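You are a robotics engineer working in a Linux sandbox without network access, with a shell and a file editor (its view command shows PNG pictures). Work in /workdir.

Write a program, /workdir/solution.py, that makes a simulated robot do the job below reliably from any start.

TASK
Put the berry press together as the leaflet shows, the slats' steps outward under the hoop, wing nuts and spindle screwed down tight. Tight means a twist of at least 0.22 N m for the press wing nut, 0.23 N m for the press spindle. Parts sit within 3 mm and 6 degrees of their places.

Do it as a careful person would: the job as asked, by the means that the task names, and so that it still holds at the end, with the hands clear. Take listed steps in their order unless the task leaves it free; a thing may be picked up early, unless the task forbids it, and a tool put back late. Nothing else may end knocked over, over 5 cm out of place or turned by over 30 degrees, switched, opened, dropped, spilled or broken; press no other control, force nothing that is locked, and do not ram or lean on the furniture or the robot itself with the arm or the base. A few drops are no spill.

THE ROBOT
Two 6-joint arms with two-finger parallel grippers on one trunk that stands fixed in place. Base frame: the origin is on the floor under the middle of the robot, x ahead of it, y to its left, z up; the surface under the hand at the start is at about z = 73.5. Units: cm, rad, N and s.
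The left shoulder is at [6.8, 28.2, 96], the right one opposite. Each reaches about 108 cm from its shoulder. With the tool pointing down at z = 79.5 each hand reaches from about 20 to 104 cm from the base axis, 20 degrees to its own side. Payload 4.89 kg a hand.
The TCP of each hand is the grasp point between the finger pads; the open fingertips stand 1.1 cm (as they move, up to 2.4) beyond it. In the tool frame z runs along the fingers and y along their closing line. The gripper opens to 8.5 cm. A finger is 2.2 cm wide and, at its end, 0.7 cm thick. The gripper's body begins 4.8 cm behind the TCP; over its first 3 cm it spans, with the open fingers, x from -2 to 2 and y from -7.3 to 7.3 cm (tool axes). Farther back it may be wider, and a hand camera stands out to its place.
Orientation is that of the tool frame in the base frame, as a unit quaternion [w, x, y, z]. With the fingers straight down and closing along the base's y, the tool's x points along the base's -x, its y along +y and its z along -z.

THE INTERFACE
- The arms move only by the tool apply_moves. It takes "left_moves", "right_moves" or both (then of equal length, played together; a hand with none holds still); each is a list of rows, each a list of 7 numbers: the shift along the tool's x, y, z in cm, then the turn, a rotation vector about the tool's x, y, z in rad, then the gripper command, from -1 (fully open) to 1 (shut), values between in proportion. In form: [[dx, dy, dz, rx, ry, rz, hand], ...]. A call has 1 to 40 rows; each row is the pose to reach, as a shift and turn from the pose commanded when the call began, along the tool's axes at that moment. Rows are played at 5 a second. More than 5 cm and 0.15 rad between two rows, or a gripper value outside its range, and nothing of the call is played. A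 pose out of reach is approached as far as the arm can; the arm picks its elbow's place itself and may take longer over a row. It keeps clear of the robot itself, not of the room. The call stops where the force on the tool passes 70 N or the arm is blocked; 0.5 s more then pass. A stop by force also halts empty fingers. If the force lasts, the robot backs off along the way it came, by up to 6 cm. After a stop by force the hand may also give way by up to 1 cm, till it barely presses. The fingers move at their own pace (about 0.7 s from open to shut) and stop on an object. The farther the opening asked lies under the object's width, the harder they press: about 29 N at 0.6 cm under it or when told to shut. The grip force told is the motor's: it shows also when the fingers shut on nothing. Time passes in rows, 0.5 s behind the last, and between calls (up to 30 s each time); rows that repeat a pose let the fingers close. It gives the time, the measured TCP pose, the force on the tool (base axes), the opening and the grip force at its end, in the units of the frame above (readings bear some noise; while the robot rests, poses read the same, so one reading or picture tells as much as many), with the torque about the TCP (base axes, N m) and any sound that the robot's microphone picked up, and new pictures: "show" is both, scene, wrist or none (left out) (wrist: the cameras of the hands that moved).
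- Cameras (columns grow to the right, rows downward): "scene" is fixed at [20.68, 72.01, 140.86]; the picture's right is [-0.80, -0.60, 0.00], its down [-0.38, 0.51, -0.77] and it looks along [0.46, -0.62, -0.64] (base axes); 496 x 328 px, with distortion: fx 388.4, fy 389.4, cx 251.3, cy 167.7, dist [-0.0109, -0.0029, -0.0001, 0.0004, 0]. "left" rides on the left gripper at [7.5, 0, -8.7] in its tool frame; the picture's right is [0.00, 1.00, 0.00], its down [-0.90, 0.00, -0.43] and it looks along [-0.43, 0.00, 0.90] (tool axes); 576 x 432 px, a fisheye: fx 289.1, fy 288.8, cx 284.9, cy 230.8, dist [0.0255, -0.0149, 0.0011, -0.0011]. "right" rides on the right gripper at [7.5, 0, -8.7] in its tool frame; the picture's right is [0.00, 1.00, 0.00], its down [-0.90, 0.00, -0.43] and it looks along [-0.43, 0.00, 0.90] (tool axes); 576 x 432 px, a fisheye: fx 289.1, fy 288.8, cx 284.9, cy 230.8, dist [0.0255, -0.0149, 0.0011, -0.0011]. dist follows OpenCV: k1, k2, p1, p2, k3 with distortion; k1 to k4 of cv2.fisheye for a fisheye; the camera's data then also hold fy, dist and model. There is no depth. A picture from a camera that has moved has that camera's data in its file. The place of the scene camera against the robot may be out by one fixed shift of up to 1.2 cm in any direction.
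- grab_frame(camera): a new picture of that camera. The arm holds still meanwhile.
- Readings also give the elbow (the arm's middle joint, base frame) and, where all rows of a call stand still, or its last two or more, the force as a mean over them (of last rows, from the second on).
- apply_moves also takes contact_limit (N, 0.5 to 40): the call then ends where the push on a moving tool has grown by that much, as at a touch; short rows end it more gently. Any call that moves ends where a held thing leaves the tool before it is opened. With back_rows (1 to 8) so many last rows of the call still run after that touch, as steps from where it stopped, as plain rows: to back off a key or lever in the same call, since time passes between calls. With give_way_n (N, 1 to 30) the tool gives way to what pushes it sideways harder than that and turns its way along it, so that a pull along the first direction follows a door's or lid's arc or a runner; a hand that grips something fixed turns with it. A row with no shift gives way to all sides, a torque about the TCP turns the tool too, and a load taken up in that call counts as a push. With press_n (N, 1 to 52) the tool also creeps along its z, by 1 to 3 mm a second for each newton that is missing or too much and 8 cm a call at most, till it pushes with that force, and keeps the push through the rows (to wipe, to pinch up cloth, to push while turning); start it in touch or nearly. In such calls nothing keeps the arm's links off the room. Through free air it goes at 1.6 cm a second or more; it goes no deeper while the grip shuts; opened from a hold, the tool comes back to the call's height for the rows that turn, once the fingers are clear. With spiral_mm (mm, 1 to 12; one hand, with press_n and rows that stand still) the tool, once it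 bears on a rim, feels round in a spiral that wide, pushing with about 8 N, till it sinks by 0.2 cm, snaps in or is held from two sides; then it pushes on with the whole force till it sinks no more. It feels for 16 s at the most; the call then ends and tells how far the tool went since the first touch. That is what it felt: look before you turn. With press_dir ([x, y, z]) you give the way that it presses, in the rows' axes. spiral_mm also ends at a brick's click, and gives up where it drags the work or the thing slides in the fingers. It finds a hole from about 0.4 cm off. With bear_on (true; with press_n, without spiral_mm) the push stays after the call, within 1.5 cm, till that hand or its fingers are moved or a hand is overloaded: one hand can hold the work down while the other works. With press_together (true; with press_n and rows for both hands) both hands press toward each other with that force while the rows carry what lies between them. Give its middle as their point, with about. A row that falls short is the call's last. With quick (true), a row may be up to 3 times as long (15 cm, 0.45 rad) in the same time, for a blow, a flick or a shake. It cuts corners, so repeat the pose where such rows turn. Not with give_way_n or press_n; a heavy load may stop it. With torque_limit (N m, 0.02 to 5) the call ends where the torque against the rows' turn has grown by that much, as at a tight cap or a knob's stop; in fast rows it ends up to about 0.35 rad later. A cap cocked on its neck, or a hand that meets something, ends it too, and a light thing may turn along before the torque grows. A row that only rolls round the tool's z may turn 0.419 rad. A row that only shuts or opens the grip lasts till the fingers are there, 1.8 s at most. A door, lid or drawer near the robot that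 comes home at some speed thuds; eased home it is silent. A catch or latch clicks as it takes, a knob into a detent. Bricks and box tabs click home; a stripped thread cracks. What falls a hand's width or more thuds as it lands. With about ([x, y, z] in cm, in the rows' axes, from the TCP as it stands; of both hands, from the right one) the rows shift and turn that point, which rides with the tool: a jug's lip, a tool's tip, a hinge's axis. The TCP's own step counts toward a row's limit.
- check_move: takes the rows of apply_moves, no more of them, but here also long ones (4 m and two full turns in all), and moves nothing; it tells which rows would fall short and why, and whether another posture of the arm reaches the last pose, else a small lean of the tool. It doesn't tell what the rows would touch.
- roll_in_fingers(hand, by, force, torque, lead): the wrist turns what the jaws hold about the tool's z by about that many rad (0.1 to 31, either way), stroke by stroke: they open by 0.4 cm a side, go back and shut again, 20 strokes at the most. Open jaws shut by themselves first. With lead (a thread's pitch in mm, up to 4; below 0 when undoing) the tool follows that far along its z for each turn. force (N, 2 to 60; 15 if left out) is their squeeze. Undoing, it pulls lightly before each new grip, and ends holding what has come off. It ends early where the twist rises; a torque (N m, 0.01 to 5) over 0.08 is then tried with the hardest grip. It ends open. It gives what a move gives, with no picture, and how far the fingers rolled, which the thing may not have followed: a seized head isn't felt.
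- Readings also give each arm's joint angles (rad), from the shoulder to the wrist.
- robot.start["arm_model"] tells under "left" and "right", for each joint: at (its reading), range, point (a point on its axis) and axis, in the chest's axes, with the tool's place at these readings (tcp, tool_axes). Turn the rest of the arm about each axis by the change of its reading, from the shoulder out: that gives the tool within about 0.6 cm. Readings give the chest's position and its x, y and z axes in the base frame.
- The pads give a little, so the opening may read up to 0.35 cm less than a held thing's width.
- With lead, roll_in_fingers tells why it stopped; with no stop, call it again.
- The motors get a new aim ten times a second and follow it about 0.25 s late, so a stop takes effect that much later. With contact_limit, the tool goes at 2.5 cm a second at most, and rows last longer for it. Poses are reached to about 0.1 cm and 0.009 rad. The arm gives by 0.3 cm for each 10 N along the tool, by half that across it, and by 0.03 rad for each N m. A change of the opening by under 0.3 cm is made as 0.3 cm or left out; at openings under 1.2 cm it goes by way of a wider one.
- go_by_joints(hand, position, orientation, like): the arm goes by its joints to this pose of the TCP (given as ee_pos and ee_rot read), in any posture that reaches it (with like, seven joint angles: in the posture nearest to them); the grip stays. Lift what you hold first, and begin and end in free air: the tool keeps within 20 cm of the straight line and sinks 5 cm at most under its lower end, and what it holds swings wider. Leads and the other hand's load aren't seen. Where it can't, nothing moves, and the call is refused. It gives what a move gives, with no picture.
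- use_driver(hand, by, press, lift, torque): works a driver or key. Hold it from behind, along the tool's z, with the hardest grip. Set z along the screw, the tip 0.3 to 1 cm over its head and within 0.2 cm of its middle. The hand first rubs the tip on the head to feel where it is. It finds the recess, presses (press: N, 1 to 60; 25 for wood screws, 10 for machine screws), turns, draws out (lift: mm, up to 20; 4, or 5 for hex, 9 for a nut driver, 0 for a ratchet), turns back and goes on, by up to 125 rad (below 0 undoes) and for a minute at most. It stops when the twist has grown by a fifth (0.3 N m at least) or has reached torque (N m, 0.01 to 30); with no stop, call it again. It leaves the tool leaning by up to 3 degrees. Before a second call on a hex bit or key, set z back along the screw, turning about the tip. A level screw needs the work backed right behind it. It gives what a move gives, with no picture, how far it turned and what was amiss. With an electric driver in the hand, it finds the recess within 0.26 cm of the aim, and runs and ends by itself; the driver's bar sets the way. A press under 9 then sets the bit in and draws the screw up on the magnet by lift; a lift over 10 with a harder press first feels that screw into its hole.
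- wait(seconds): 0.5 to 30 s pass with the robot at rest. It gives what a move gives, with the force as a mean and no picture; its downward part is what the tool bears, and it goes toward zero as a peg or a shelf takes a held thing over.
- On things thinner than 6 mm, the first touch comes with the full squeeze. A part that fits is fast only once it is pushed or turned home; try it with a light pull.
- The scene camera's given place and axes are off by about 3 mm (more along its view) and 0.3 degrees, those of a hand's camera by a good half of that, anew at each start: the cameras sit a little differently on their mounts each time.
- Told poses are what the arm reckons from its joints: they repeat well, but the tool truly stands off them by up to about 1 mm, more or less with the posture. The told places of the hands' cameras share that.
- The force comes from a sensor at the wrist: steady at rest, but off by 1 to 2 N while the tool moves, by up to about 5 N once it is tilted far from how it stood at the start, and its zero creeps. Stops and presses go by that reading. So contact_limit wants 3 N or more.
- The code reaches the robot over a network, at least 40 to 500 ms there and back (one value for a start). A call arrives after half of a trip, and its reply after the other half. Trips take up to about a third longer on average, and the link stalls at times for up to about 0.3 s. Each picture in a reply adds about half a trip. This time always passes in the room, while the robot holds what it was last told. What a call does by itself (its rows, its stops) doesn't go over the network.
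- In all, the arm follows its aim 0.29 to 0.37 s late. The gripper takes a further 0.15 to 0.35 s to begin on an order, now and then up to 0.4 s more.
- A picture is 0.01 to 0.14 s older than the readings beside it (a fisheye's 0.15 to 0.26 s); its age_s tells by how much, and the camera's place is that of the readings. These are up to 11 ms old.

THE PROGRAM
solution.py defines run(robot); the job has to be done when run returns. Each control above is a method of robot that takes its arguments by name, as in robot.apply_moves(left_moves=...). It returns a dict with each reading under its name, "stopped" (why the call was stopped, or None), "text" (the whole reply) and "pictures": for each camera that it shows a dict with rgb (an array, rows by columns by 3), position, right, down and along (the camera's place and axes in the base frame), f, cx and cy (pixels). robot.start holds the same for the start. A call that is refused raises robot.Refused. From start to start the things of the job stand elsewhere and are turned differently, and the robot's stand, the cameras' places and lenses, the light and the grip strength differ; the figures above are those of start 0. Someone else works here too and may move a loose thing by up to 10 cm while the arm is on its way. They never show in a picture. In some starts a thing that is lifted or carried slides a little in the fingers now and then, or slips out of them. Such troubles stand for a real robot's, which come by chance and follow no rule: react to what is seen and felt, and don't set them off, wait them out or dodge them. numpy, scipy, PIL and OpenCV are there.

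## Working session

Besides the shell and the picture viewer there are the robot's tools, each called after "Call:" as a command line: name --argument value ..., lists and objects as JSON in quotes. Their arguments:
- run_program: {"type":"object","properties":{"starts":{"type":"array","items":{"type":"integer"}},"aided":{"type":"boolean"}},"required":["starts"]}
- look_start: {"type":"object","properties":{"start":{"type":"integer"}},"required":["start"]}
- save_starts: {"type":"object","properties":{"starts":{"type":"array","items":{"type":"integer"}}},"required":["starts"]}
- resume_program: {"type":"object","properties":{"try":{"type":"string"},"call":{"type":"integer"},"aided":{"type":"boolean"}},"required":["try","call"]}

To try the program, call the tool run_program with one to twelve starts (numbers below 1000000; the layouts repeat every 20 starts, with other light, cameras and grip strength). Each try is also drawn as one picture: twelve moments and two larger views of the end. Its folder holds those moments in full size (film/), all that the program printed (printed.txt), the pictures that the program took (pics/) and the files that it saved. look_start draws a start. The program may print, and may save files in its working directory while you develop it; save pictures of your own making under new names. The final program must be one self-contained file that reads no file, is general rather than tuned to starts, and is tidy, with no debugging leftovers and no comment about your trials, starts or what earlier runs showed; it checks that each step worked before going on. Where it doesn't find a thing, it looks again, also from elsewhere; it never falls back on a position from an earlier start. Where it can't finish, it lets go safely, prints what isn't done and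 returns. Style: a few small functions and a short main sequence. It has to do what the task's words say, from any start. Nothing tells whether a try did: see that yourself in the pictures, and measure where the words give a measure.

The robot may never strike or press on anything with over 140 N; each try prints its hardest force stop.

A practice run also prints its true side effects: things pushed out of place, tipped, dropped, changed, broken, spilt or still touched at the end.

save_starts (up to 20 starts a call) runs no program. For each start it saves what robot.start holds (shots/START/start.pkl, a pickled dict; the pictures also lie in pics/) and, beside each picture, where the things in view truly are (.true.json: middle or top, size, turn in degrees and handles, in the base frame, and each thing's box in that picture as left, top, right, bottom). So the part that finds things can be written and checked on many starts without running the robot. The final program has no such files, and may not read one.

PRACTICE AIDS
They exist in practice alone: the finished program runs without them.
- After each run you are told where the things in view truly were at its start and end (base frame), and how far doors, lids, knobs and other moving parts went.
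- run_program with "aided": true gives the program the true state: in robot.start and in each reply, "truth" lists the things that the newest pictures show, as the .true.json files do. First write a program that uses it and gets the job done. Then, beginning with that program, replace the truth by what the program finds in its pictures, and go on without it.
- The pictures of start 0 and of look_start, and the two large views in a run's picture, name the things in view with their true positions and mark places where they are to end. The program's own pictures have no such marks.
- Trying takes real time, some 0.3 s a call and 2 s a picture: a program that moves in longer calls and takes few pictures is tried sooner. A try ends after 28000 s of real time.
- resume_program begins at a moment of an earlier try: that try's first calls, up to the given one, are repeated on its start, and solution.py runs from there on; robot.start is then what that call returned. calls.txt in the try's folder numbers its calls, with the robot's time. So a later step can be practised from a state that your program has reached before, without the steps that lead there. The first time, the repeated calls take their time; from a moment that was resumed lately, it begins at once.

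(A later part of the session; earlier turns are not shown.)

```bash
cd /workdir; cat src/a_geom.py src/b_parts.py src/c_vision.py
```

```text
"""Puts the berry press together in the leaflet's order.

Every part has a small solid model. Its edges are fitted to the hand cameras' pictures to find
the part, to measure how it sits in the fingers, and to check it in its place.
Units are cm, rad and N; a pose is a 4 x 4 matrix in the robot's base frame.
"""
import copy

import cv2
import numpy as np
from scipy.spatial.transform import Rotation

PI = np.pi
X, Y, Z = np.eye(3)


class Trouble(Exception):
    """A step did not work."""


# ---------------------------------------------------------------- poses

def pose(shift=(0, 0, 0), turn=(0, 0, 0)):
    matrix = np.eye(4)
    matrix[:3, :3] = Rotation.from_rotvec(np.array(turn, float)).as_matrix()
    matrix[:3, 3] = shift
    return matrix


def inv(frame):
    return np.linalg.inv(frame)


def put(frame, points):
    return np.asarray(points, float) @ frame[:3, :3].T + frame[:3, 3]


def moved(frame, shift=(0, 0, 0), turn=(0, 0, 0)):
    """The frame shifted, and turned about its own origin, along the base's axes."""
    matrix = pose(turn=turn) @ frame
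    matrix[:3, 3] = frame[:3, 3] + shift
    return matrix


def at_height(frame, z):
    return moved(frame, Z * (z - frame[2, 3]))


def offset(start, end):
    """The shift and the turn, along the base's axes, that lead from one pose to another."""
    turn = Rotation.from_matrix(end[:3, :3] @ start[:3, :3].T).as_rotvec()
    return np.r_[end[:3, 3] - start[:3, 3], turn]


def norm(vectors):
    return np.linalg.norm(vectors, axis=-1)


def unit(vectors):
    return vectors / (norm(vectors)[..., None] + 1e-12)


def wrap(angle, period=2 * PI):
    return (angle + period / 2) % period - period / 2


def yaw_of(frame):
    return np.arctan2(frame[1, 0], frame[0, 0])


def lean_of(frame):
    return np.arccos(np.clip(frame[2, 2], -1, 1))


# ---------------------------------------------------------------- solid models

def ring(radius, corners=24):
    """A regular polygon whose sides lie at this distance from its middle."""
    angles = (np.arange(corners) + 0.5) * 2 * PI / corners
    return np.c_[np.cos(angles), np.sin(angles)] * radius / np.cos(PI / corners)


def rect(x0, x1, y0, y1):
    return np.array([[x0, y0], [x1, y0], [x1, y1], [x0, y1]], float)


class Prism:
    """A convex outline (anticlockwise) drawn out from z0 to z1; without z1, the mouth of a hole.

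    Each edge sample holds its place, its direction (as long as its weight) and the normals of the
    two faces beside it.
    """

    def __init__(self, outline, z0, z1=None, frame=np.eye(4), gap=0.3):
        outline = np.asarray(outline, float)
        low = np.c_[outline, np.full(len(outline), z0)]
        high = low if z1 is None else low + Z * (z1 - z0)
        sides = unit(np.cross(np.roll(low, -1, 0) - low, Z))
        edges = []
        for i, side in enumerate(sides):
            j = (i + 1) % len(sides)
            edges.append((high[i], high[j], Z, Z if z1 is None else side, True))
            if z1 is not None:
                edges.append((low[i], low[j], -Z, side, True))
                edges.append((low[i], high[i], sides[i - 1], side, len(sides) <= 12))
        samples, sharp = [], []
        for a, b, first, second, is_sharp in edges:
            count = max(1, int(round(norm(b - a) / gap)))
            piece = (b - a) / count
            samples += [[a + piece * (k + 0.5), piece / gap, first, second] for k in range(count)]
            sharp += [is_sharp] * count
        self.samples = np.array(samples) @ frame[:3, :3].T
        self.samples[:, 0] += frame[:3, 3]
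        self.sharp = np.array(sharp)
        normals = np.vstack([sides, -Z, Z]) @ frame[:3, :3].T
        anchors = put(frame, np.vstack([low, low[0], high[0]]))
        self.planes = None if z1 is None else (normals, np.sum(normals * anchors, 1))


class Shape:
    """A body made of prisms."""

    def __init__(self, *prisms):
        self.samples = np.vstack([p.samples for p in prisms])
        self.sharp = np.concatenate([p.sharp for p in prisms])
        self.solids = [p.planes for p in prisms if p.planes]
        self.points = self.samples[:, 0]
        self.heart = (self.points.min(0) + self.points.max(0)) / 2

    def hides(self, frame, eye, points):
        """Which points the body covers, seen from the eye."""
        eye, points = put(inv(frame), eye), put(inv(frame), points)
        hidden = np.zeros(len(points), bool)
        for normals, levels in self.solids:
            rate = (eye - points) @ normals.T + 1e-9
            reach = (levels - 0.02 - points @ normals.T) / rate
            hidden |= np.where(rate < 0, reach, 0).max(1, initial=0) < np.where(rate > 0, reach, 1).min(1, initial=1)
        return hidden

    def distance(self, frame, points):
        """About how far each point lies outside the body."""
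        points = put(inv(frame), points)
        return np.min([(points @ normals.T - levels).max(1) for normals, levels in self.solids], 0)

    def edges(self, frame, eye):
        """Places and directions of the edge samples that face the eye."""
        sight = put(inv(frame), eye) - self.samples[:, 0]
        first, second = (np.sum(sight * self.samples[:, k], 1) > 0 for k in (2, 3))
        chosen = self.samples[(first ^ second) | (first & self.sharp)]
        points = put(frame, chosen[:, 0])
        free = ~self.hides(frame, eye, points)
        return points[free], chosen[free, 1] @ frame[:3, :3].T


def gap_to(bodies, points):
    """The least distance from the points to any of the bodies, which are (shape, pose) pairs."""
    return min((shape.distance(frame, points).min() for shape, frame in bodies), default=99.0)


def tip_reach(opening):
    """How far the fingertips stand beyond the TCP."""
    return np.interp(opening, [0, 1.2, 2.8, 4, 5, 6, 7, 8.5], [2.42, 2.45, 2.4, 2.3, 2.15, 1.95, 1.68, 1.13])


def hand_shape(opening):
    """The gripper with its camera, in the tool frame."""
    w, tip = opening / 2, tip_reach(opening)
    sideways = pose(turn=unit(np.ones(3)) * 2 * PI / 3)
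    link = [[0.4, -9], [7.3, -9], [w + 3.4, tip - 4.6], [w + 1.4, tip - 3.8], [w - 0.1, tip - 3.8]]
    prisms = [Prism(rect(-2.1, 2.1, -3, 3), -9, -4.5, gap=1), Prism(rect(-6, 9.5, -3, 3), -16, -9.4, gap=1)]
    for side in (sideways, pose(turn=Z * PI) @ sideways):
        prisms += [Prism(rect(w, w + 0.7, tip - 3.9, tip), -1.1, 1.1, side),
                   Prism(rect(w, w + 1.35, tip - 3.9, tip - 0.6), -0.8, 0.8, side),
                   Prism(link, -1.9, 1.9, side, gap=0.5)]
    return Shape(*prisms)


# ---------------------------------------------------------------- the kit

RED, YELLOW, BLACK = range(3)


def grips(point, width, headings, pitches=(0,), cost=0.0):
    """Ways to hold a part: the tool's pose in the part's frame, the part's width there, a cost.
    The point lies 0.9 cm behind the fingertips; the tool's x and the camera lie toward the heading."""
    return [(pose(point, Z * heading) @ pose(turn=Y * pitch) @ pose(turn=X * PI) @ pose(Z * (0.9 - tip_reach(width))),
             width, cost + 4 * abs(pitch)) for heading in headings for pitch in pitches]


def collar_grips(heading, pitch):
    """Grips on the spindle's collar, slanting over its handle, with the camera on either side."""
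    [(tool, width, cost)] = grips([0, 0, 5.03], 2.5, [heading], [pitch])
    return [(tool @ pose([0.35, 0, -0.2]) @ turn, width, cost) for turn in around(2)]


def both_ways(*angles):
    return [sign * angle for angle in angles for sign in (1, -1)]


def around(count):
    return [pose(turn=Z * k * 2 * PI / count) for k in range(count)]


def lying(turn, middle, height):
    """A part's pose when it is turned over, with this point of its axis at this height over the mat."""
    return pose(Z * height, turn) @ pose(-Z * middle)


class Part:
    """A kind of part. Its frame has its origin at its foot, with z up when it is in its place.

    spots are points on it with their colours; turns tells in how many turns about z it looks alike;
    holds are the grips for fitting it, spare_holds those that only serve to stand it up or shift it;
    rests are its poses as it is laid out, falls its other ones on a level top; lead is its thread's pitch.
    """

    def __init__(self, name, prisms, spots, turns, holds=(), spare_holds=(), rests=(np.eye(4),), falls=(), lead=0):
        self.name, self.shape, self.spots, self.turns = name, Shape(*prisms), spots, turns
        self.holds, self.spare_holds, self.rests, self.falls, self.lead = holds, spare_holds, rests, falls, lead

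    def alike(self, frame):
        return [frame @ turn for turn in around(self.turns)]

    def either_end(self, frame):
        """The pose and, for a lying slat or pillar, that with its ends swapped."""
        swaps = self in (SLAT, PILLAR) and lean_of(frame) > 1
        return [frame, frame @ pose(2 * self.shape.heart, X * PI)] if swaps else [frame]


def base_prisms():
    floor = Prism(ring(5.78, 8), 2.7, 4.05)
    floor.planes = Prism(ring(5.78, 8), 2.5, 3.88).planes
    slots = [Prism(rect(4.05, 5.23, -1.455, 1.455), 3.9, frame=turn) for turn in around(8)]
    rods = [Prism(ring(0.37, 16), 2.5, 16.15, turn @ pose(Y * 8.8)) for turn in around(2)]
    return [Prism(rect(-7.76, 7.76, -11.42, 11.42), 0, 2.5, gap=0.6), floor, *slots, *rods,
            Prism(rect(-10, -6.8, -1.1, 1.1), 2.5, 3.2, gap=0.6)]


UPRIGHT = pose(turn=X * PI / 2)
SIDE = np.tan(PI / 8)
ALONG, ACROSS = (0, PI), (PI / 2, -PI / 2)

BASE = Part("base", base_prisms(), [([x, y, 4], RED) for x in (-2.5, 0, 2.5) for y in (-2.5, 0, 2.5)], 2)
SLAT = Part(
    "slat",
    [Prism(rect(-0.55, 0.55, 0, 6.97), -1.4, 1.4, UPRIGHT, 0.15),
     Prism([[-0.55, 6.9], [0.25, 6.9], [0.25, 7.9], [-0.07, 8.5], [-0.55, 8.5]], -1.4, 1.4, UPRIGHT, 0.15)],
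    [([-0.3, y, z], YELLOW) for y in (-1, 0, 1) for z in (8.3, 4)], 1,
    holds=grips([0, 0, 6.6], 1.1, ACROSS, (0, 0.3)) + grips([-0.1, 0, 6.9], 2.8, ALONG, (0, 0.3), 0.7),
    spare_holds=[hold for width, headings in ((2.8, ALONG), (1.1, ACROSS))
                 for heights, pitches, cost in (((6.3,), (0.7, 0.95), 0), ((7.6, 4.6), (0.7, 0.95), 1),
                                                ((4.25,), (PI / 2,), 0), ((1.5, 6.5), (PI / 2,), 1))
                 for z in heights for hold in grips([0, 0, z], width, headings, both_ways(*pitches), cost)],
    falls=[lying(-Y * PI / 2, 4.25, 0.55), lying(X * PI / 2, 4.25, 1.4)])
HOOP = Part(
    "hoop",
    [Prism([[4.97, -4.97 * SIDE], [5.4, -5.4 * SIDE], [5.4, 5.4 * SIDE], [4.97, 4.97 * SIDE]], 0, 1.35, turn)
     for turn in around(8)] + [Prism(rect(5.2, 7.98, -0.6, 0.6), 0.08, 1.3, turn) for turn in around(2)],
    [(put(turn, [5.18, 0, 1.2]), BLACK) for turn in around(8)] + [([x, 0, 1.2], BLACK) for x in (-7, 7)], 2,
    holds=grips([6.9, 0, 1.05], 1.2, (PI,)) + grips([6.9, 0, 1.05], 1.2, (0,), cost=3),
    rests=[pose(Z * 0.55)], falls=[np.eye(4)])
PLUNGER = Part(
    "plunger", [Prism(ring(3.8, 48), 0, 1.05), Prism(ring(1.05), 1, 6.15)], [([0, 0, 6], RED), ([0, 0, 3], RED)], 12,
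    holds=grips([0, 0, 5.0], 2.1, (0,), (0, 0.3)), spare_holds=grips([0, 0, 5.0], 2.1, (0,), both_ways(1.05, 1.3)),
    falls=[lying(Y * 2.065, 3, 2.42)])
PILLAR = Part(
    "pillar", [Prism(ring(1.07), 0, 10), Prism(ring(0.42, 16), 10)],
    [(put(turn, [0.6, 0, z]), RED) for turn, z in zip(around(8), (1, 4, 7, 2, 5, 8, 3, 6))], 12,
    holds=grips([0, 0, 8.2], 2.15, (0,), (0, 0.3, *both_ways(0.8))),
    spare_holds=grips([0, 0, 7], 2.15, (0,), both_ways(1.0)) + grips([0, 0, 5], 2.15, (0,), (PI / 2,)),
    falls=[lying(Y * PI / 2, 5, 1.07)])
BEAM = Part(
    "beam",
    [Prism(rect(-11, 11, -1.7, 1.7), 0, 1.97, gap=0.5), Prism(ring(1.47), 1.9, 2.8), Prism(ring(0.745), 2.8),
     *[Prism(ring(0.465, 16), 1.97, frame=turn @ pose(X * 8.8)) for turn in around(2)]],
    [([x, 0, 2], YELLOW) for x in (-6, -3, 3, 6)] + [([x, 0, 2], BLACK) for x in (-8.8, 0, 8.8)], 2,
    holds=grips([0, 0, 1.1], 3.4, (0,)) + grips([0, 0, 1.4], 3.4, (0,), (0.35,)),
    rests=[pose(Z * 0.7)], falls=[np.eye(4)])
NUT = Part(
    "wing nut",
    [Prism(ring(0.88), 0, 1.08), Prism(ring(0.39, 16), 1.08),
     *[Prism([[0.8, 0.35], [1.85, 0.8], [2.08, 1.4], [1.88, 2.1], [1.3, 2.1], [0.75, 1.05]], -0.23, 0.23,
             turn @ UPRIGHT, 0.15) for turn in around(2)]],
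    [([0, 0, 1], BLACK)] + [([x, y, 1], YELLOW) for x, y in ((0, 0.65), (0, -0.65), (1.4, 0), (-1.4, 0))], 2,
    holds=grips([0, 0, 1.25], 1.8, (0,)), spare_holds=grips([0, 0, 1.4], 4.15, (PI / 2,), (0, *both_ways(1.35, 2.14))),
    falls=[lying(X * PI / 2, 1, 0.88), lying(X * 2.14, 1, 0.78)], lead=0.125)
SPINDLE = Part(
    "spindle",
    [Prism(ring(0.5), 0, 2.8), Prism(ring(0.67), 2.78, 4.85), Prism(ring(1.25), 4.76, 5.3),
     Prism(ring(0.8), 5.2, 8.2), Prism(ring(0.53), -3.42, 3.42, pose(Z * 7.4, Y * PI / 2))],
    [([x, 0, 7.4], RED) for x in (-2.8, -1.5, 0, 1.5, 2.8)] + [([0, 0, z], RED) for z in (5, 6)], 2,
    holds=grips([0, 0, 7.3], 1.6, (0,)),
    spare_holds=[hold for heading in ACROSS for roll in (0, 0.25, -0.25) for pitch in (0.9, 1.15, 1.4)
                 for hold in collar_grips(heading + roll, pitch)]
    + [hold for z, width, cost in ((3.2, 1.34, 0), (1.5, 1, 2))
       for hold in grips([0, 0, z], width, np.add(PI / 2, (0, 0.25, -0.25)), both_ways(PI / 2), cost)],
    rests=[lying(X * (PI / 2 + rise), 7.4, z) for rise, z in ((-0.05, 0.7), (0.17, 0.6), (0.45, 0.1))],
    falls=[lying(X * (PI / 2 + 0.145), 7.4, 0.92), lying(X * (PI / 2 - 0.16), 7.4, 1.6), np.eye(4)], lead=0.6)
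CUP = Part("spindle's cup", [Prism(ring(1.02, 4), 0, 2.5), Prism(ring(0.61, 4), 2.5, gap=0.15)],
           [([0, 0, 2.5], BLACK)], 4)

# What the slats and the pillars stand in at first, and the leaflet on its stand.
STANDS = {SLAT: Shape(Prism(rect(-1, 1, -1.85, 1.85), 0, 1.2)), PILLAR: Shape(Prism(ring(0.35, 8), 0, 2.5))}
LEAFLET = Shape(Prism([[0, 0], [20, 0], [20, 37]], -21.1, 21.1, UPRIGHT, 1.5))

# The leaflet's steps: the part, its place on the base, and how far it is let down into that.
STEPS = [*[(SLAT, around(8)[k] @ pose([4.64, 0, 2.7]), 1.4) for k in (6, 2, 7, 0, 1, 5, 3, 4)],
         (HOOP, pose(Z * 9.67), 1.55),
         (PLUNGER, pose(Z * 4.05), 7.2),
         *[(PILLAR, pose([0, y, 2.5]), 13.7) for y in (8.8, -8.8)],
         (BEAM, pose(Z * 12.5, Z * PI / 2), 3.7),
         *[(NUT, pose([0, y, 14.5]), 1.7) for y in (8.8, -8.8)],
         (SPINDLE, pose(Z * 10.54), 4.76)]
HOOP_STEP = 8


# ---------------------------------------------------------------- seeing

GRAIN = 7.0


class View:
    """A picture of a hand camera, with the camera's pose and the hand that blocks part of it."""

    def __init__(self, picture, tool, opening, mount):
        self.rgb = cv2.GaussianBlur(picture["rgb"].astype(np.float32), (0, 0), 0.6)
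        self.focal = np.array([picture["f"], picture["fy"]])
        self.centre = np.array([picture["cx"], picture["cy"]])
        self.dist = np.r_[1, picture["dist"]][::-1]
        self.told = pose(picture["position"])
        axes = np.array([picture["right"], picture["down"], picture["along"]]).T
        self.told[:3, :3] = Rotation.from_matrix(axes).as_matrix()
        self.tool, self.hand, self.mount = tool, hand_shape(opening), mount
        self.earlier, self.gain, self.glare = None, 1.0, max(1, np.median(self.rgb.max(-1)) / 135)

    def since(self, earlier):
        """This view, set against an earlier one from the same place."""
        view = copy.copy(self)
        view.earlier, view.gain = earlier, np.median((self.rgb + 1) / (earlier.rgb + 1), (0, 1))
        return view

    @property
    def camera(self):
        return self.told @ pose(self.mount[:3], self.mount[3:])

    def pixels(self, points):
        local = put(inv(self.camera), points)
        angle = np.arctan2(norm(local[..., :2]), local[..., 2])
        radius = angle * np.polyval(self.dist, np.minimum(angle, 1.4) ** 2)
        return unit(local[..., :2]) * radius[..., None] * self.focal + self.centre

    def colours(self, pixels):
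        pixels = np.ascontiguousarray(pixels, np.float32)
        flat = cv2.remap(self.rgb, pixels.reshape(len(pixels), -1, 2), None, cv2.INTER_LINEAR)
        return flat.reshape(*pixels.shape[:-1], 3)

    def novelty(self, points):
        """From 0 to 1, how surely each point looks different than in the earlier view; without one, 1."""
        if self.earlier is None:
            return np.ones(points.shape[:-1], np.float32)
        now, then = (view.colours(view.pixels(points)) for view in (self, self.earlier))
        return np.clip(norm(now - self.gain * then) / (1.5 * GRAIN) - 1, 0, 1)

    def paints(self, points):
        """From 0 to 1, how surely each point is new and red, new and yellow, and new and black."""
        red, green, blue = rgb = np.moveaxis(self.colours(self.pixels(points)), -1, 0)
        return self.novelty(points) * np.clip([6 * (red - green - 1.6 * (green - blue)) / (red + 15),
                                               6 * (green - blue) / (green + 15) + np.maximum(red - 200, 0) / 40,
                                               (95 - rgb.max(0) / self.glare) / 45], 0, 1)

    def shows(self, points, blockers=()):
        pixels = self.pixels(points)
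        seen = np.all((pixels > 4) & (pixels < np.array(self.rgb.shape[1::-1]) - 5), 1)
        seen &= norm((pixels - self.centre) / self.focal) < 1.04
        for shape, frame in [(self.hand, self.tool), *blockers]:
            seen[seen] = ~shape.hides(frame, self.camera[:3, 3], points[seen])
        return seen

    def match(self, shape, frame, reach, blockers=()):
        """For each visible edge sample: its place, its normal in the picture, and the distance
        (pixels) and the weight of the likeliest edge along that normal."""
        points, directions = shape.edges(frame, self.camera[:3, 3])
        seen = self.shows(points, blockers)
        points, directions = points[seen], directions[seen]
        if not len(points):
            return points, np.zeros((0, 2)), np.zeros(0), np.zeros(0)
        pixels = self.pixels(points)
        along = unit(self.pixels(points + 0.01 * directions) - pixels)
        normals = along[:, ::-1] * [1, -1]
        steps = np.arange(-reach - 1.5, reach + 1.6, 0.5)
        line = pixels[:, None] + steps[:, None] * normals[:, None]
        profile = sum(self.colours(line + k * along[:, None]) for k in (-1.2, 0, 1.2)) / 3
        slope = norm(profile[:, 3:] - profile[:, :-3]) / 1.5
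        steps = (steps[3:] + steps[:-3])[1:-1] / 2
        before, here, after = slope[:, :-2], slope[:, 1:-1], slope[:, 2:]
        peaks = np.where((here >= before) & (here > after), here, 0)
        best = np.arange(len(points)), np.argmax(peaks * np.exp(-(steps / reach) ** 2), 1)
        bend = np.minimum(before[best] - 2 * here[best] + after[best], -1e-6)
        shift = np.clip(0.25 * (before[best] - after[best]) / bend, -0.25, 0.25)
        trust = peaks[best] ** 2 / (peaks[best] ** 2 + GRAIN ** 2)
        return points, normals, steps[best[1]] + shift, trust * norm(directions) / norm(directions).mean()


def edge_equations(view, shape, frame, pivot, reach, blockers=()):
    """How the edges' misses change as the body moves about the pivot, and as the camera moves."""
    points, normals, misses, weights = view.match(shape, frame, reach, blockers)
    pixels, columns = view.pixels(points), []
    rates = np.stack([np.sum((view.pixels(points + 0.01 * axis) - pixels) * normals, 1) / 0.01
                      for axis in (X, Y, Z)], 1)
    for axes, sign in ((pivot, 1), (view.camera, -1)):
        columns += [sign * rates @ axes[:3, :3], sign * np.cross(points - axes[:3, 3], rates) @ axes[:3, :3]]
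    return np.hstack(columns), misses, weights


def robust_step(equations, state, slack, reach):
    """A least-squares step that ignores stray edges; also gives the share of edges that agree."""
    rows, misses, weights = (np.concatenate(column) for column in zip(*equations))
    rows, step, stiffness = rows[:, :len(state)], np.zeros(len(state)), np.diag(4 / np.square(slack))
    for scale in (reach, reach / 2, reach / 3, reach / 4):
        weighted = rows.T * weights / (1 + ((misses - rows @ step) / scale) ** 2) ** 2
        step = np.linalg.solve(weighted @ rows + stiffness, weighted @ misses - stiffness @ state)
    agreeing = weights * np.exp(-((misses - rows @ step) / 1.2) ** 2)
    return state + step, agreeing.sum() / (len(agreeing) + 5)


def fit(shape, guess, views, slack, blockers=(), pivot=None, retries=0):
    """Moves a model from the guess onto its edges in the views; gives the pose and a score.
    slack tells how far it may be shifted along, and turned about, each axis of the pivot.
    Retries start anew from poses round the best one so far."""
    if pivot is None:
        pivot = pose(put(guess, shape.heart))

    def placed(state):
        return pivot @ pose(state[:3], state[3:]) @ inv(pivot) @ guess

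    def settle(state):
        for reach in (6, 4, 3, 2, 2):
            equations = [edge_equations(view, shape, placed(state), pivot @ pose(state[:3]), reach, blockers)
                         for view in views]
            state, score = robust_step(equations, state, slack, reach)
        return state, score

    state, score = settle(np.zeros(6))
    hops = [hop for hop, room in zip(np.diag([0.45] * 3 + [0.14] * 3), slack) if room > hop.sum() / 2]
    for _ in range(retries if hops else 0):
        other, better = max((settle(state + sign * hop) for hop in hops for sign in (1, -1)), key=lambda s: s[1])
        if better < score + 0.02:
            break
        state, score = other, better
    return placed(state), score


def fit_mount(views, guess):
    """Finds how the camera sits on the hand, from views of the base and of the open finger pads."""
    pads = Shape(*[Prism(rect(-1.12, 1.12, 4.25, 4.915), tip_reach(8.5) - 3.75, tip_reach(8.5), turn, 0.1)
                   for turn in around(2)])
    frame, state = guess, np.r_[np.zeros(6), views[0].mount]
    for reach in (10, 8, 6, 4, 3, 2, 2):
        equations = [edge_equations(view, BASE.shape, frame, frame, reach) for view in views]
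        for view in views if reach < 6 else ():
            rows, misses, weights = edge_equations(view, pads, view.tool, view.tool, 2 * reach)
            equations.append((rows * np.repeat([0, 1], 6), misses, weights / 4))
        state, score = robust_step(equations, state, [2, 2, 2, 1e-4, 1e-4, 0.3] + [0.3] * 3 + [0.005] * 3, reach)
        frame, views[0].mount[:] = guess @ pose(state[:3], state[3:6]), state[6:]
    return frame, score
```

```bash
cd /workdir; cat src/g_pick.py src/h_place.py
```

```text
# ---------------------------------------------------------------- picking

PICK_ROOM, LEAST_ROOM = 1.8, 0.7
STILL = [0.03, 0.03, 0.03, 0.003, 0.002, 0.003]
SLID, SLEWED = [0.5, 0.03, 0.25, 0.01, 0.15, 0.01], [0.5, 0.05, 0.25, 0.1, 0.15, 0.1]


def cheapest(options):
    return min(options, key=lambda option: option[0], default=(np.inf, None))


def hand_on(bench, part, frame, hold, width):
    """The tool's pose for a hold, lifted if need be to keep the fingertips, open and shut, off the mat."""
    tips = put(frame @ hold, [[x, side * (opening / 2 + thickness), tip_reach(opening)] for x in both_ways(1.1)
                              for side in (1, -1) for thickness in (0, 0.7) for opening in (width, width + PICK_ROOM)])
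    floor = np.maximum(bench.floor_under(tips), put(frame, part.shape.points)[:, 2].min())
    closing = (frame @ hold)[:3, 1]
    up = Z - closing[2] * closing
    return moved(frame @ hold, up / max(up[2], 0.1) * (floor + 0.15 - tips[:, 2]).max(initial=0))


def pick_cost(bench, arm, thing, frame, hold, width):
    """How awkward a hold is on the thing where it lies. One that leaves little of it between the pads is dear,
    and so is one that has failed."""
    tool = hand_on(bench, thing.part, frame, hold, width)
    x, y, z = put(inv(tool) @ frame, thing.part.shape.points).T
    bite = np.minimum(1.1 - abs(x), tip_reach(width) - z)[abs(y) > width / 2 - 0.05].max(initial=0)
    failures = sum(norm(offset(tool, failed) * np.repeat([1, 5], 3)) < 1 for failed in bench.failed_grips)
    load, bodies = Thing(thing.part, inv(hold)), bench.bodies(thing)
    cost = bench.pose_cost(arm, tool, width + PICK_ROOM, load, bodies)
    if 8 < cost < np.inf:
        cost = min(cost, 4 + bench.pose_cost(arm, tool, width + LEAST_ROOM, load, bodies))
    return (cost + 100 * max(0, 0.4 - bite) + 3 * max(0, 0.8 - bite) + 12 * failures
            - 0.01 * norm(frame[:3, 3] - bench.base[:3, 3]))


def best_target(bench, arm, load, width, targets, bodies):
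    return cheapest((bench.pose_cost(arm, target @ inv(load.frame), width + LEAST_ROOM, load, bodies)
                     + 5 * (lean_of(target) > 0.1), target) for target in targets)


def plan_carry(bench, things, holds, targets, surcharge=0):
    """The easiest way to bring one of the things to one of the target poses:
    (cost, arm, thing, the thing's pose, the hold on it, its width there)."""
    options, part = [], things[0].part
    choices = [(thing, frame) for thing in things
               for end in (part.either_end(thing.frame) if part is PILLAR else [thing.frame]) for frame in part.alike(end)]
    for hold, width, cost in sorted(holds, key=lambda entry: entry[2]):
        load, cost = Thing(part, inv(hold)), cost + surcharge
        for arm in bench.arms if cost < cheapest(options)[0] + 0.5 else ():
            at_pick, *choice = cheapest((pick_cost(bench, arm, thing, frame, hold, width), thing, frame)
                                        for thing, frame in choices)
            if cost + at_pick < cheapest(options)[0]:
                at_place = best_target(bench, arm, load, width, targets, bench.bodies(choice[0]))[0]
                options.append((cost + at_pick + at_place, arm, *choice, hold, width))
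    return cheapest(options)


def sight(bench, arm, thing, frame, hold, width):
    """Brings the hand over the thing, looking at it on the way; tells whether it lies as was thought."""
    part, views = thing.part, thing.views
    tool, heart = hand_on(bench, part, frame, hold, width), put(frame, part.shape.heart)
    if lean_of(frame) > 0.5:
        views.append(bench.look_from(arm, heart + Z * 17, np.clip(arm.roll(tool), -2.3, 2.3)))
    hover = moved(tool, Z * (put(frame, part.shape.points)[:, 2].max() + 1.5 - put(tool, FINGERTIPS)[:, 2].min()))
    arm.width = width + PICK_ROOM
    bench.travel(arm, bench.raised(moved(hover, Z * 5)))
    views.append(arm.look())
    arm.move(hover, pace=3, settle=1)
    views.append(arm.look())
    if heart[2] > bench.base[2, 3] + 8:
        bench.refresh_base(views[-2:], arm)
    thing.frame, score = locate(part, frame, views, bench.bodies(thing), retries=3)
    DBG('sight', part.name, arm.side, thing.frame, offset(frame, thing.frame), score)
    if score < SURE:
        bench.false_finds.append(heart)
        raise Trouble(f"the {part.name} is not where it was")
    return norm(offset(frame, thing.frame)[3:]) < 0.3


def grasp(bench, arm, thing, hold, width):
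    """Grips the thing under the hand."""
    part, tool = thing.part, hand_on(bench, thing.part, thing.frame, hold, width)
    gap = bench.clearance(tool, width + PICK_ROOM, bench.bodies(thing))
    arm.grip(width + np.clip(PICK_ROOM + 2 * (gap - 0.15), LEAST_ROOM, PICK_ROOM))
    arm.move(at_height(tool, arm.aim[2, 3] - 1))
    for force in (6, 8):
        if not arm.move(tool, pace=0.4, contact_limit=force) or offset(tool, arm.tool)[2] < 0.3:
            break
    short = offset(tool, arm.tool)[2]
    if short < 0.5:
        arm.grip(0)
    DBG('  gripped', offset(tool, arm.tool), arm.opening, arm.force)
    if short >= 0.5 or abs(arm.opening + 0.1 - width) > 0.4:
        bench.failed_grips.append(tool)
        raise Trouble(f"the fingers missed the {part.name}")
    bench.loose.remove(thing)
    arm.load = Thing(part, inv(moved(tool, Z * short)) @ thing.frame)


def lift(bench, arm):
    """Lifts the gripped part; if it is stuck, or is about to slip out, it is left where it was."""
    part, start, opening = arm.load.part, arm.aim, arm.opening
    is_stuck = arm.move(moved(start, Z * 3.5), pace=0.5, settle=1, contact_limit=7) and part.lead
    if is_stuck or abs(arm.opening - opening) > 0.25:
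        arm.move(start, pace=0.3, contact_limit=3)
        arm.load = None
        raise Trouble(f"the {part.name} does not come up well")
    measure_load(bench, arm, arm.look())


def measure_load(bench, arm, view, least=0.2):
    """Measures how the held part sits between the pads: as it was, slid along them, slid far, or slewed."""
    part, frame, score = arm.load.part, None, -1
    near, far = [np.zeros(3)], [0.8 * X, -0.8 * X, 0.9 * Z]
    for slack, shifts in ((STILL, near), (SLID, near), (SLID, far), (SLEWED, near + far)):
        other, better = likeliest(fit(part.shape, view.tool @ pose(shift) @ arm.load.frame, [view], slack, bench.bodies(),
                                      view.tool @ pose(Z * 1.5), retries=3) for shift in shifts)
        if better > score + 0.06:
            frame, score = other, better
    DBG('  held', part.name, offset(arm.load.frame, inv(view.tool) @ frame), score, arm.opening)
    if score < least:
        raise Trouble(f"the {part.name} does not sit in the fingers as it should")
    arm.load.frame = inv(view.tool) @ frame


# ---------------------------------------------------------------- placing

THREADED, LOOSE = [0.2, 0.2, 0.2, 0.01, 0.01, 0.3], [0.4, 0.4, 0.3, 0.05, 0.05, 0.05]


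def is_started(bench, arm, place, depth):
    """Whether the held part is a hoop that is over the slats already, or a screw part that is on its thread."""
    miss = offset(bench.base @ place, arm.tool @ arm.load.frame)
    reach = 1.2 if arm.load.part is HOOP else 0.4 if arm.load.part.lead else 0
    return norm(miss[:2]) < reach and -1.5 < miss[2] < depth - 0.3


def line_up(bench, arm, place, least=0.2):
    """Brings the held part to a pose on the base, by sight; gives the tool's pose there."""
    bench.travel(arm, bench.raised(bench.base @ place @ inv(arm.load.frame), arm.load))
    for is_high in (True, False):
        view = arm.look()
        if is_high:
            measure_load(bench, arm, view, least)
        if not bench.refresh_base([view], arm) and not is_high:
            raise Trouble("the base is not where it was")
        DBG('  miss', offset(arm.tool @ arm.load.frame, bench.base @ place), 'lag', offset(arm.aim, arm.tool))
        goal = bench.base @ place @ inv(arm.load.frame)
        if is_high:
            arm.move(at_height(goal, max(arm.aim[2, 3], goal[2, 3] + 0.8)), goal, pace=3, settle=1)
    return goal


def lower(arm, seat, height, force):
    """Lets the load down to a height over its seat, slowly at the end; gives the height it got to."""
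    goal = moved(seat, Z * height)
    near = moved(goal, Z * min(1.2, offset(goal, arm.aim)[2]))
    arm.play(arm.line(arm.aim, near, 0.45) + arm.line(near, goal, 0.13), contact_limit=force)
    DBG('  lowered', offset(seat @ arm.load.frame, arm.tool @ arm.load.frame), arm.force, arm.moment)
    return offset(seat, arm.tool)[2]


def enter(bench, arm, place, depth):
    """Starts the held part into its place; where it lands on the rim, it tries close beside, then lines
    up anew and tries farther out. Gives the tool's pose with the part seated."""
    rings = ((0.3, 6), (0.55, 10)) if arm.load.part is SPINDLE else ((0.09, 4), (0.16, 8), (0.25, 8))
    for attempt, (radius, count) in enumerate(rings):
        hover = line_up(bench, arm, moved(place, Z * (depth + 0.8)), SURE if attempt else 0.2)
        for sidestep in [np.zeros(3)] + [put(turn, Y * radius) for turn in around(count)]:
            seat = moved(hover, (bench.base @ place)[:3, :3] @ sidestep - Z * (depth + 0.8))
            arm.move(moved(seat, Z * (depth + 0.5)))
            if lower(arm, seat, depth - 0.6, 4) < depth - 0.42:
                return seat
    raise Trouble(f"the {arm.load.part.name} does not go into its place")


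def wiggle(arm, seat, radius):
    """Stirs and twists the held part a little, under a light push."""
    start = at_height(seat, arm.aim[2, 3]) @ arm.load.frame
    waves = radius * np.sin(np.outer(np.linspace(0, 2 * PI, 40), [2, 3, 5]))
    arm.play([moved(start, [x, y, 0], Z * yaw / 9) @ inv(arm.load.frame) for x, y, yaw in waves],
             press_n=4, press_dir=[-float(share) for share in arm.aim[2, :3]])


def insert(bench, arm, place, depth):
    seat = enter(bench, arm, place, depth)
    for radius in (0, 0.12, 0.2, 0.28):
        if radius:
            wiggle(arm, seat, radius)
        if any(lower(arm, seat, -0.35, force) < (min(1.5, depth / 2) if radius else 0.25) for force in (8, 10)):
            return
    raise Trouble(f"the {arm.load.part.name} does not go all the way down")


def work_hoop_down(bench, arm, place, depth):
    """Twists the hoop to and fro, letting it sink as far as it goes without force, and pushes it onto the steps."""
    def tool_at(height, yaw=0.0):
        return moved(bench.base @ place, Z * height, Z * yaw) @ inv(arm.load.frame)

    height = 0.5 if is_started(bench, arm, place, depth) else depth + 0.1
    if height > depth:
        line_up(bench, arm, moved(place, Z * (depth + 1)))
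    arm.move(tool_at(height), pace=0.2, settle=3)
    idle, firm = arm.force[2], 0
    for stroke in range(36):
        arm.move(tool_at(height, (0.11 if height > 0 else 0.06) * (-1) ** stroke), pace=0.4, settle=3)
        firm = firm + 1 if arm.force[2] - idle > 2.2 else 0
        DBG('  hoop', height, arm.force[2] - idle)
        if height < -0.35 or firm >= (3 if height < 0.1 else 6):
            break
        if not firm:
            height -= 0.15 if height > 0.2 else 0.07
    if height > 1:
        raise Trouble("the hoop does not go over the slats")
    arm.move(tool_at(height + 0.08), pace=0.25, settle=1)


def centre(bench, arm, place):
    """Shifts the held hoop or plunger on its seat till it shows in the middle of its play."""
    for _ in range(5):
        view = arm.look()
        bench.refresh_base([view], arm)
        if arm.load.part is HOOP:
            seen, _ = fit(HOOP.shape, arm.tool @ arm.load.frame, [view], LOOSE, bench.press(), retries=2)
            DBG('  slid', offset(arm.tool @ arm.load.frame, seen), _)
            arm.load.frame = inv(arm.tool) @ seen
        miss = offset(bench.base @ place, arm.tool @ arm.load.frame)
        DBG('  centre', miss, arm.force)
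        if norm(miss[:2]) < 0.07:
            return
        arm.move(moved(at_height(arm.aim, arm.tool[2, 3]), miss[:3] * [-0.8, -0.8, 0]), pace=0.15, settle=2, contact_limit=5)


def let_go(arm):
    arm.load = None
    arm.grip(arm.opening + 0.15 + LEAST_ROOM)
    arm.move(arm.aim @ pose(-Z * 4.5), pace=1.5, settle=1)


def check_place(bench, step, views):
    """Notes and tells whether the step's part shows in its place."""
    part, place, _ = STEPS[step]
    bench.fitted.pop(step, None)
    slack, leeway = THREADED if part.lead else LOOSE, 0.23 if part in (HOOP, PLUNGER) else 0.35
    frame, edges = likeliest(fit(part.shape, bench.base @ place @ pose(turn=Z * yaw), views, slack, bench.press(), retries=2)
                             for yaw in np.arange(0, PI, 0.3 if part.lead else PI))
    score = edges * colour_share(part, frame, views, bench.press())
    miss = put(frame, part.shape.heart) - put(bench.base @ place, part.shape.heart)
    DBG('  placed', step, part.name, miss, np.degrees(lean_of(frame)), score, colour_share(part, frame, views, bench.press()))
    shows = edges > 0.42 and score > {HOOP: 0.15, PLUNGER: 0.48}.get(part, 0.33)
    if shows and norm(miss[:2]) < leeway and abs(miss[2]) < 0.45 and lean_of(frame) < 0.09:
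        bench.fitted[step] = inv(bench.base) @ frame if part.lead else place
    return step in bench.fitted


# ---------------------------------------------------------------- screwing

TIGHT = 0.34


def tighten(arm, idle):
    """Turns on in small steps; tells whether the twist has reached the aim."""
    while arm.roll(arm.aim) > -2.85:
        arm.twist(0.05)
        twist = arm.moment[2] - idle
        DBG('  twist', twist, arm.roll(arm.tool), arm.opening)
        if twist > TIGHT:
            return True
    return False


def regrip(arm, part, axis, height):
    """Opens wide, takes the wrist half a turn back, and grips the part on its thread again."""
    hold, width, _ = part.holds[0]
    arm.load = None
    arm.grip(2 * norm(part.shape.points[:, :2]).max() + 1.1)
    arm.move(arm.rolled(axis + Z * (height + hold[2, 3]), -Z, arm.roll(arm.aim)))
    arm.twist(-PI)
    arm.trim()
    idle = arm.force, arm.moment[2]
    arm.grip(0)
    if abs(arm.opening + 0.1 - width) > 0.4:
        raise Trouble(f"the fingers missed the {part.name}")
    return idle


def screw_down(bench, arm, place, depth):
    """Sets the held part on its thread and turns it, half a turn at a time, till it is tight."""
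    part, axis = arm.load.part, (bench.base @ place)[:3, 3]
    if is_started(bench, arm, place, depth):
        held = arm.aim @ arm.load.frame
        seat = pose(axis, Z * yaw_of(held)) @ inv(arm.load.frame)
        DBG('  straighten', offset(held, seat @ arm.load.frame))
        arm.move(moved(seat, Z * (held[2, 3] - axis[2])), pace=0.2, settle=1)
    else:
        wound = arm.rolled(axis, -Z, 2.7) @ arm.load.frame
        seat = enter(bench, arm, pose(place[:3, 3], Z * (yaw_of(wound) - yaw_of(bench.base))), depth)
    idle_force, idle_twist, axis = arm.force, arm.moment[2], (seat @ arm.load.frame)[:3, 3]
    lower(arm, seat, 0, 4)
    arm.twist(arm.roll(arm.aim) + PI / 2, pace=0.145, axis=axis, press_n=4, torque_limit=0.15)
    height = offset(seat, arm.tool)[2]
    for _ in range(int(2 * height / part.lead) + 8):
        DBG('  stroke', height, arm.tool[2, 3] - seat[2, 3], arm.force - idle_force, arm.moment, arm.opening)
        axis = axis + (arm.force - idle_force) * [0.007, 0.007, 0]
        idle_force, idle_twist = regrip(arm, part, axis, height)
        height = max(0.1, height - part.lead / 2)
        pace = 0.4 if height > 0.22 + part.lead / 2 else 0.145
        stop = arm.twist(arm.roll(arm.aim) + PI / 2, part.lead / 2, pace, torque_limit=0.12)
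        if stop and tighten(arm, idle_twist):
            return
    raise Trouble(f"the {part.name} does not get tight")
```

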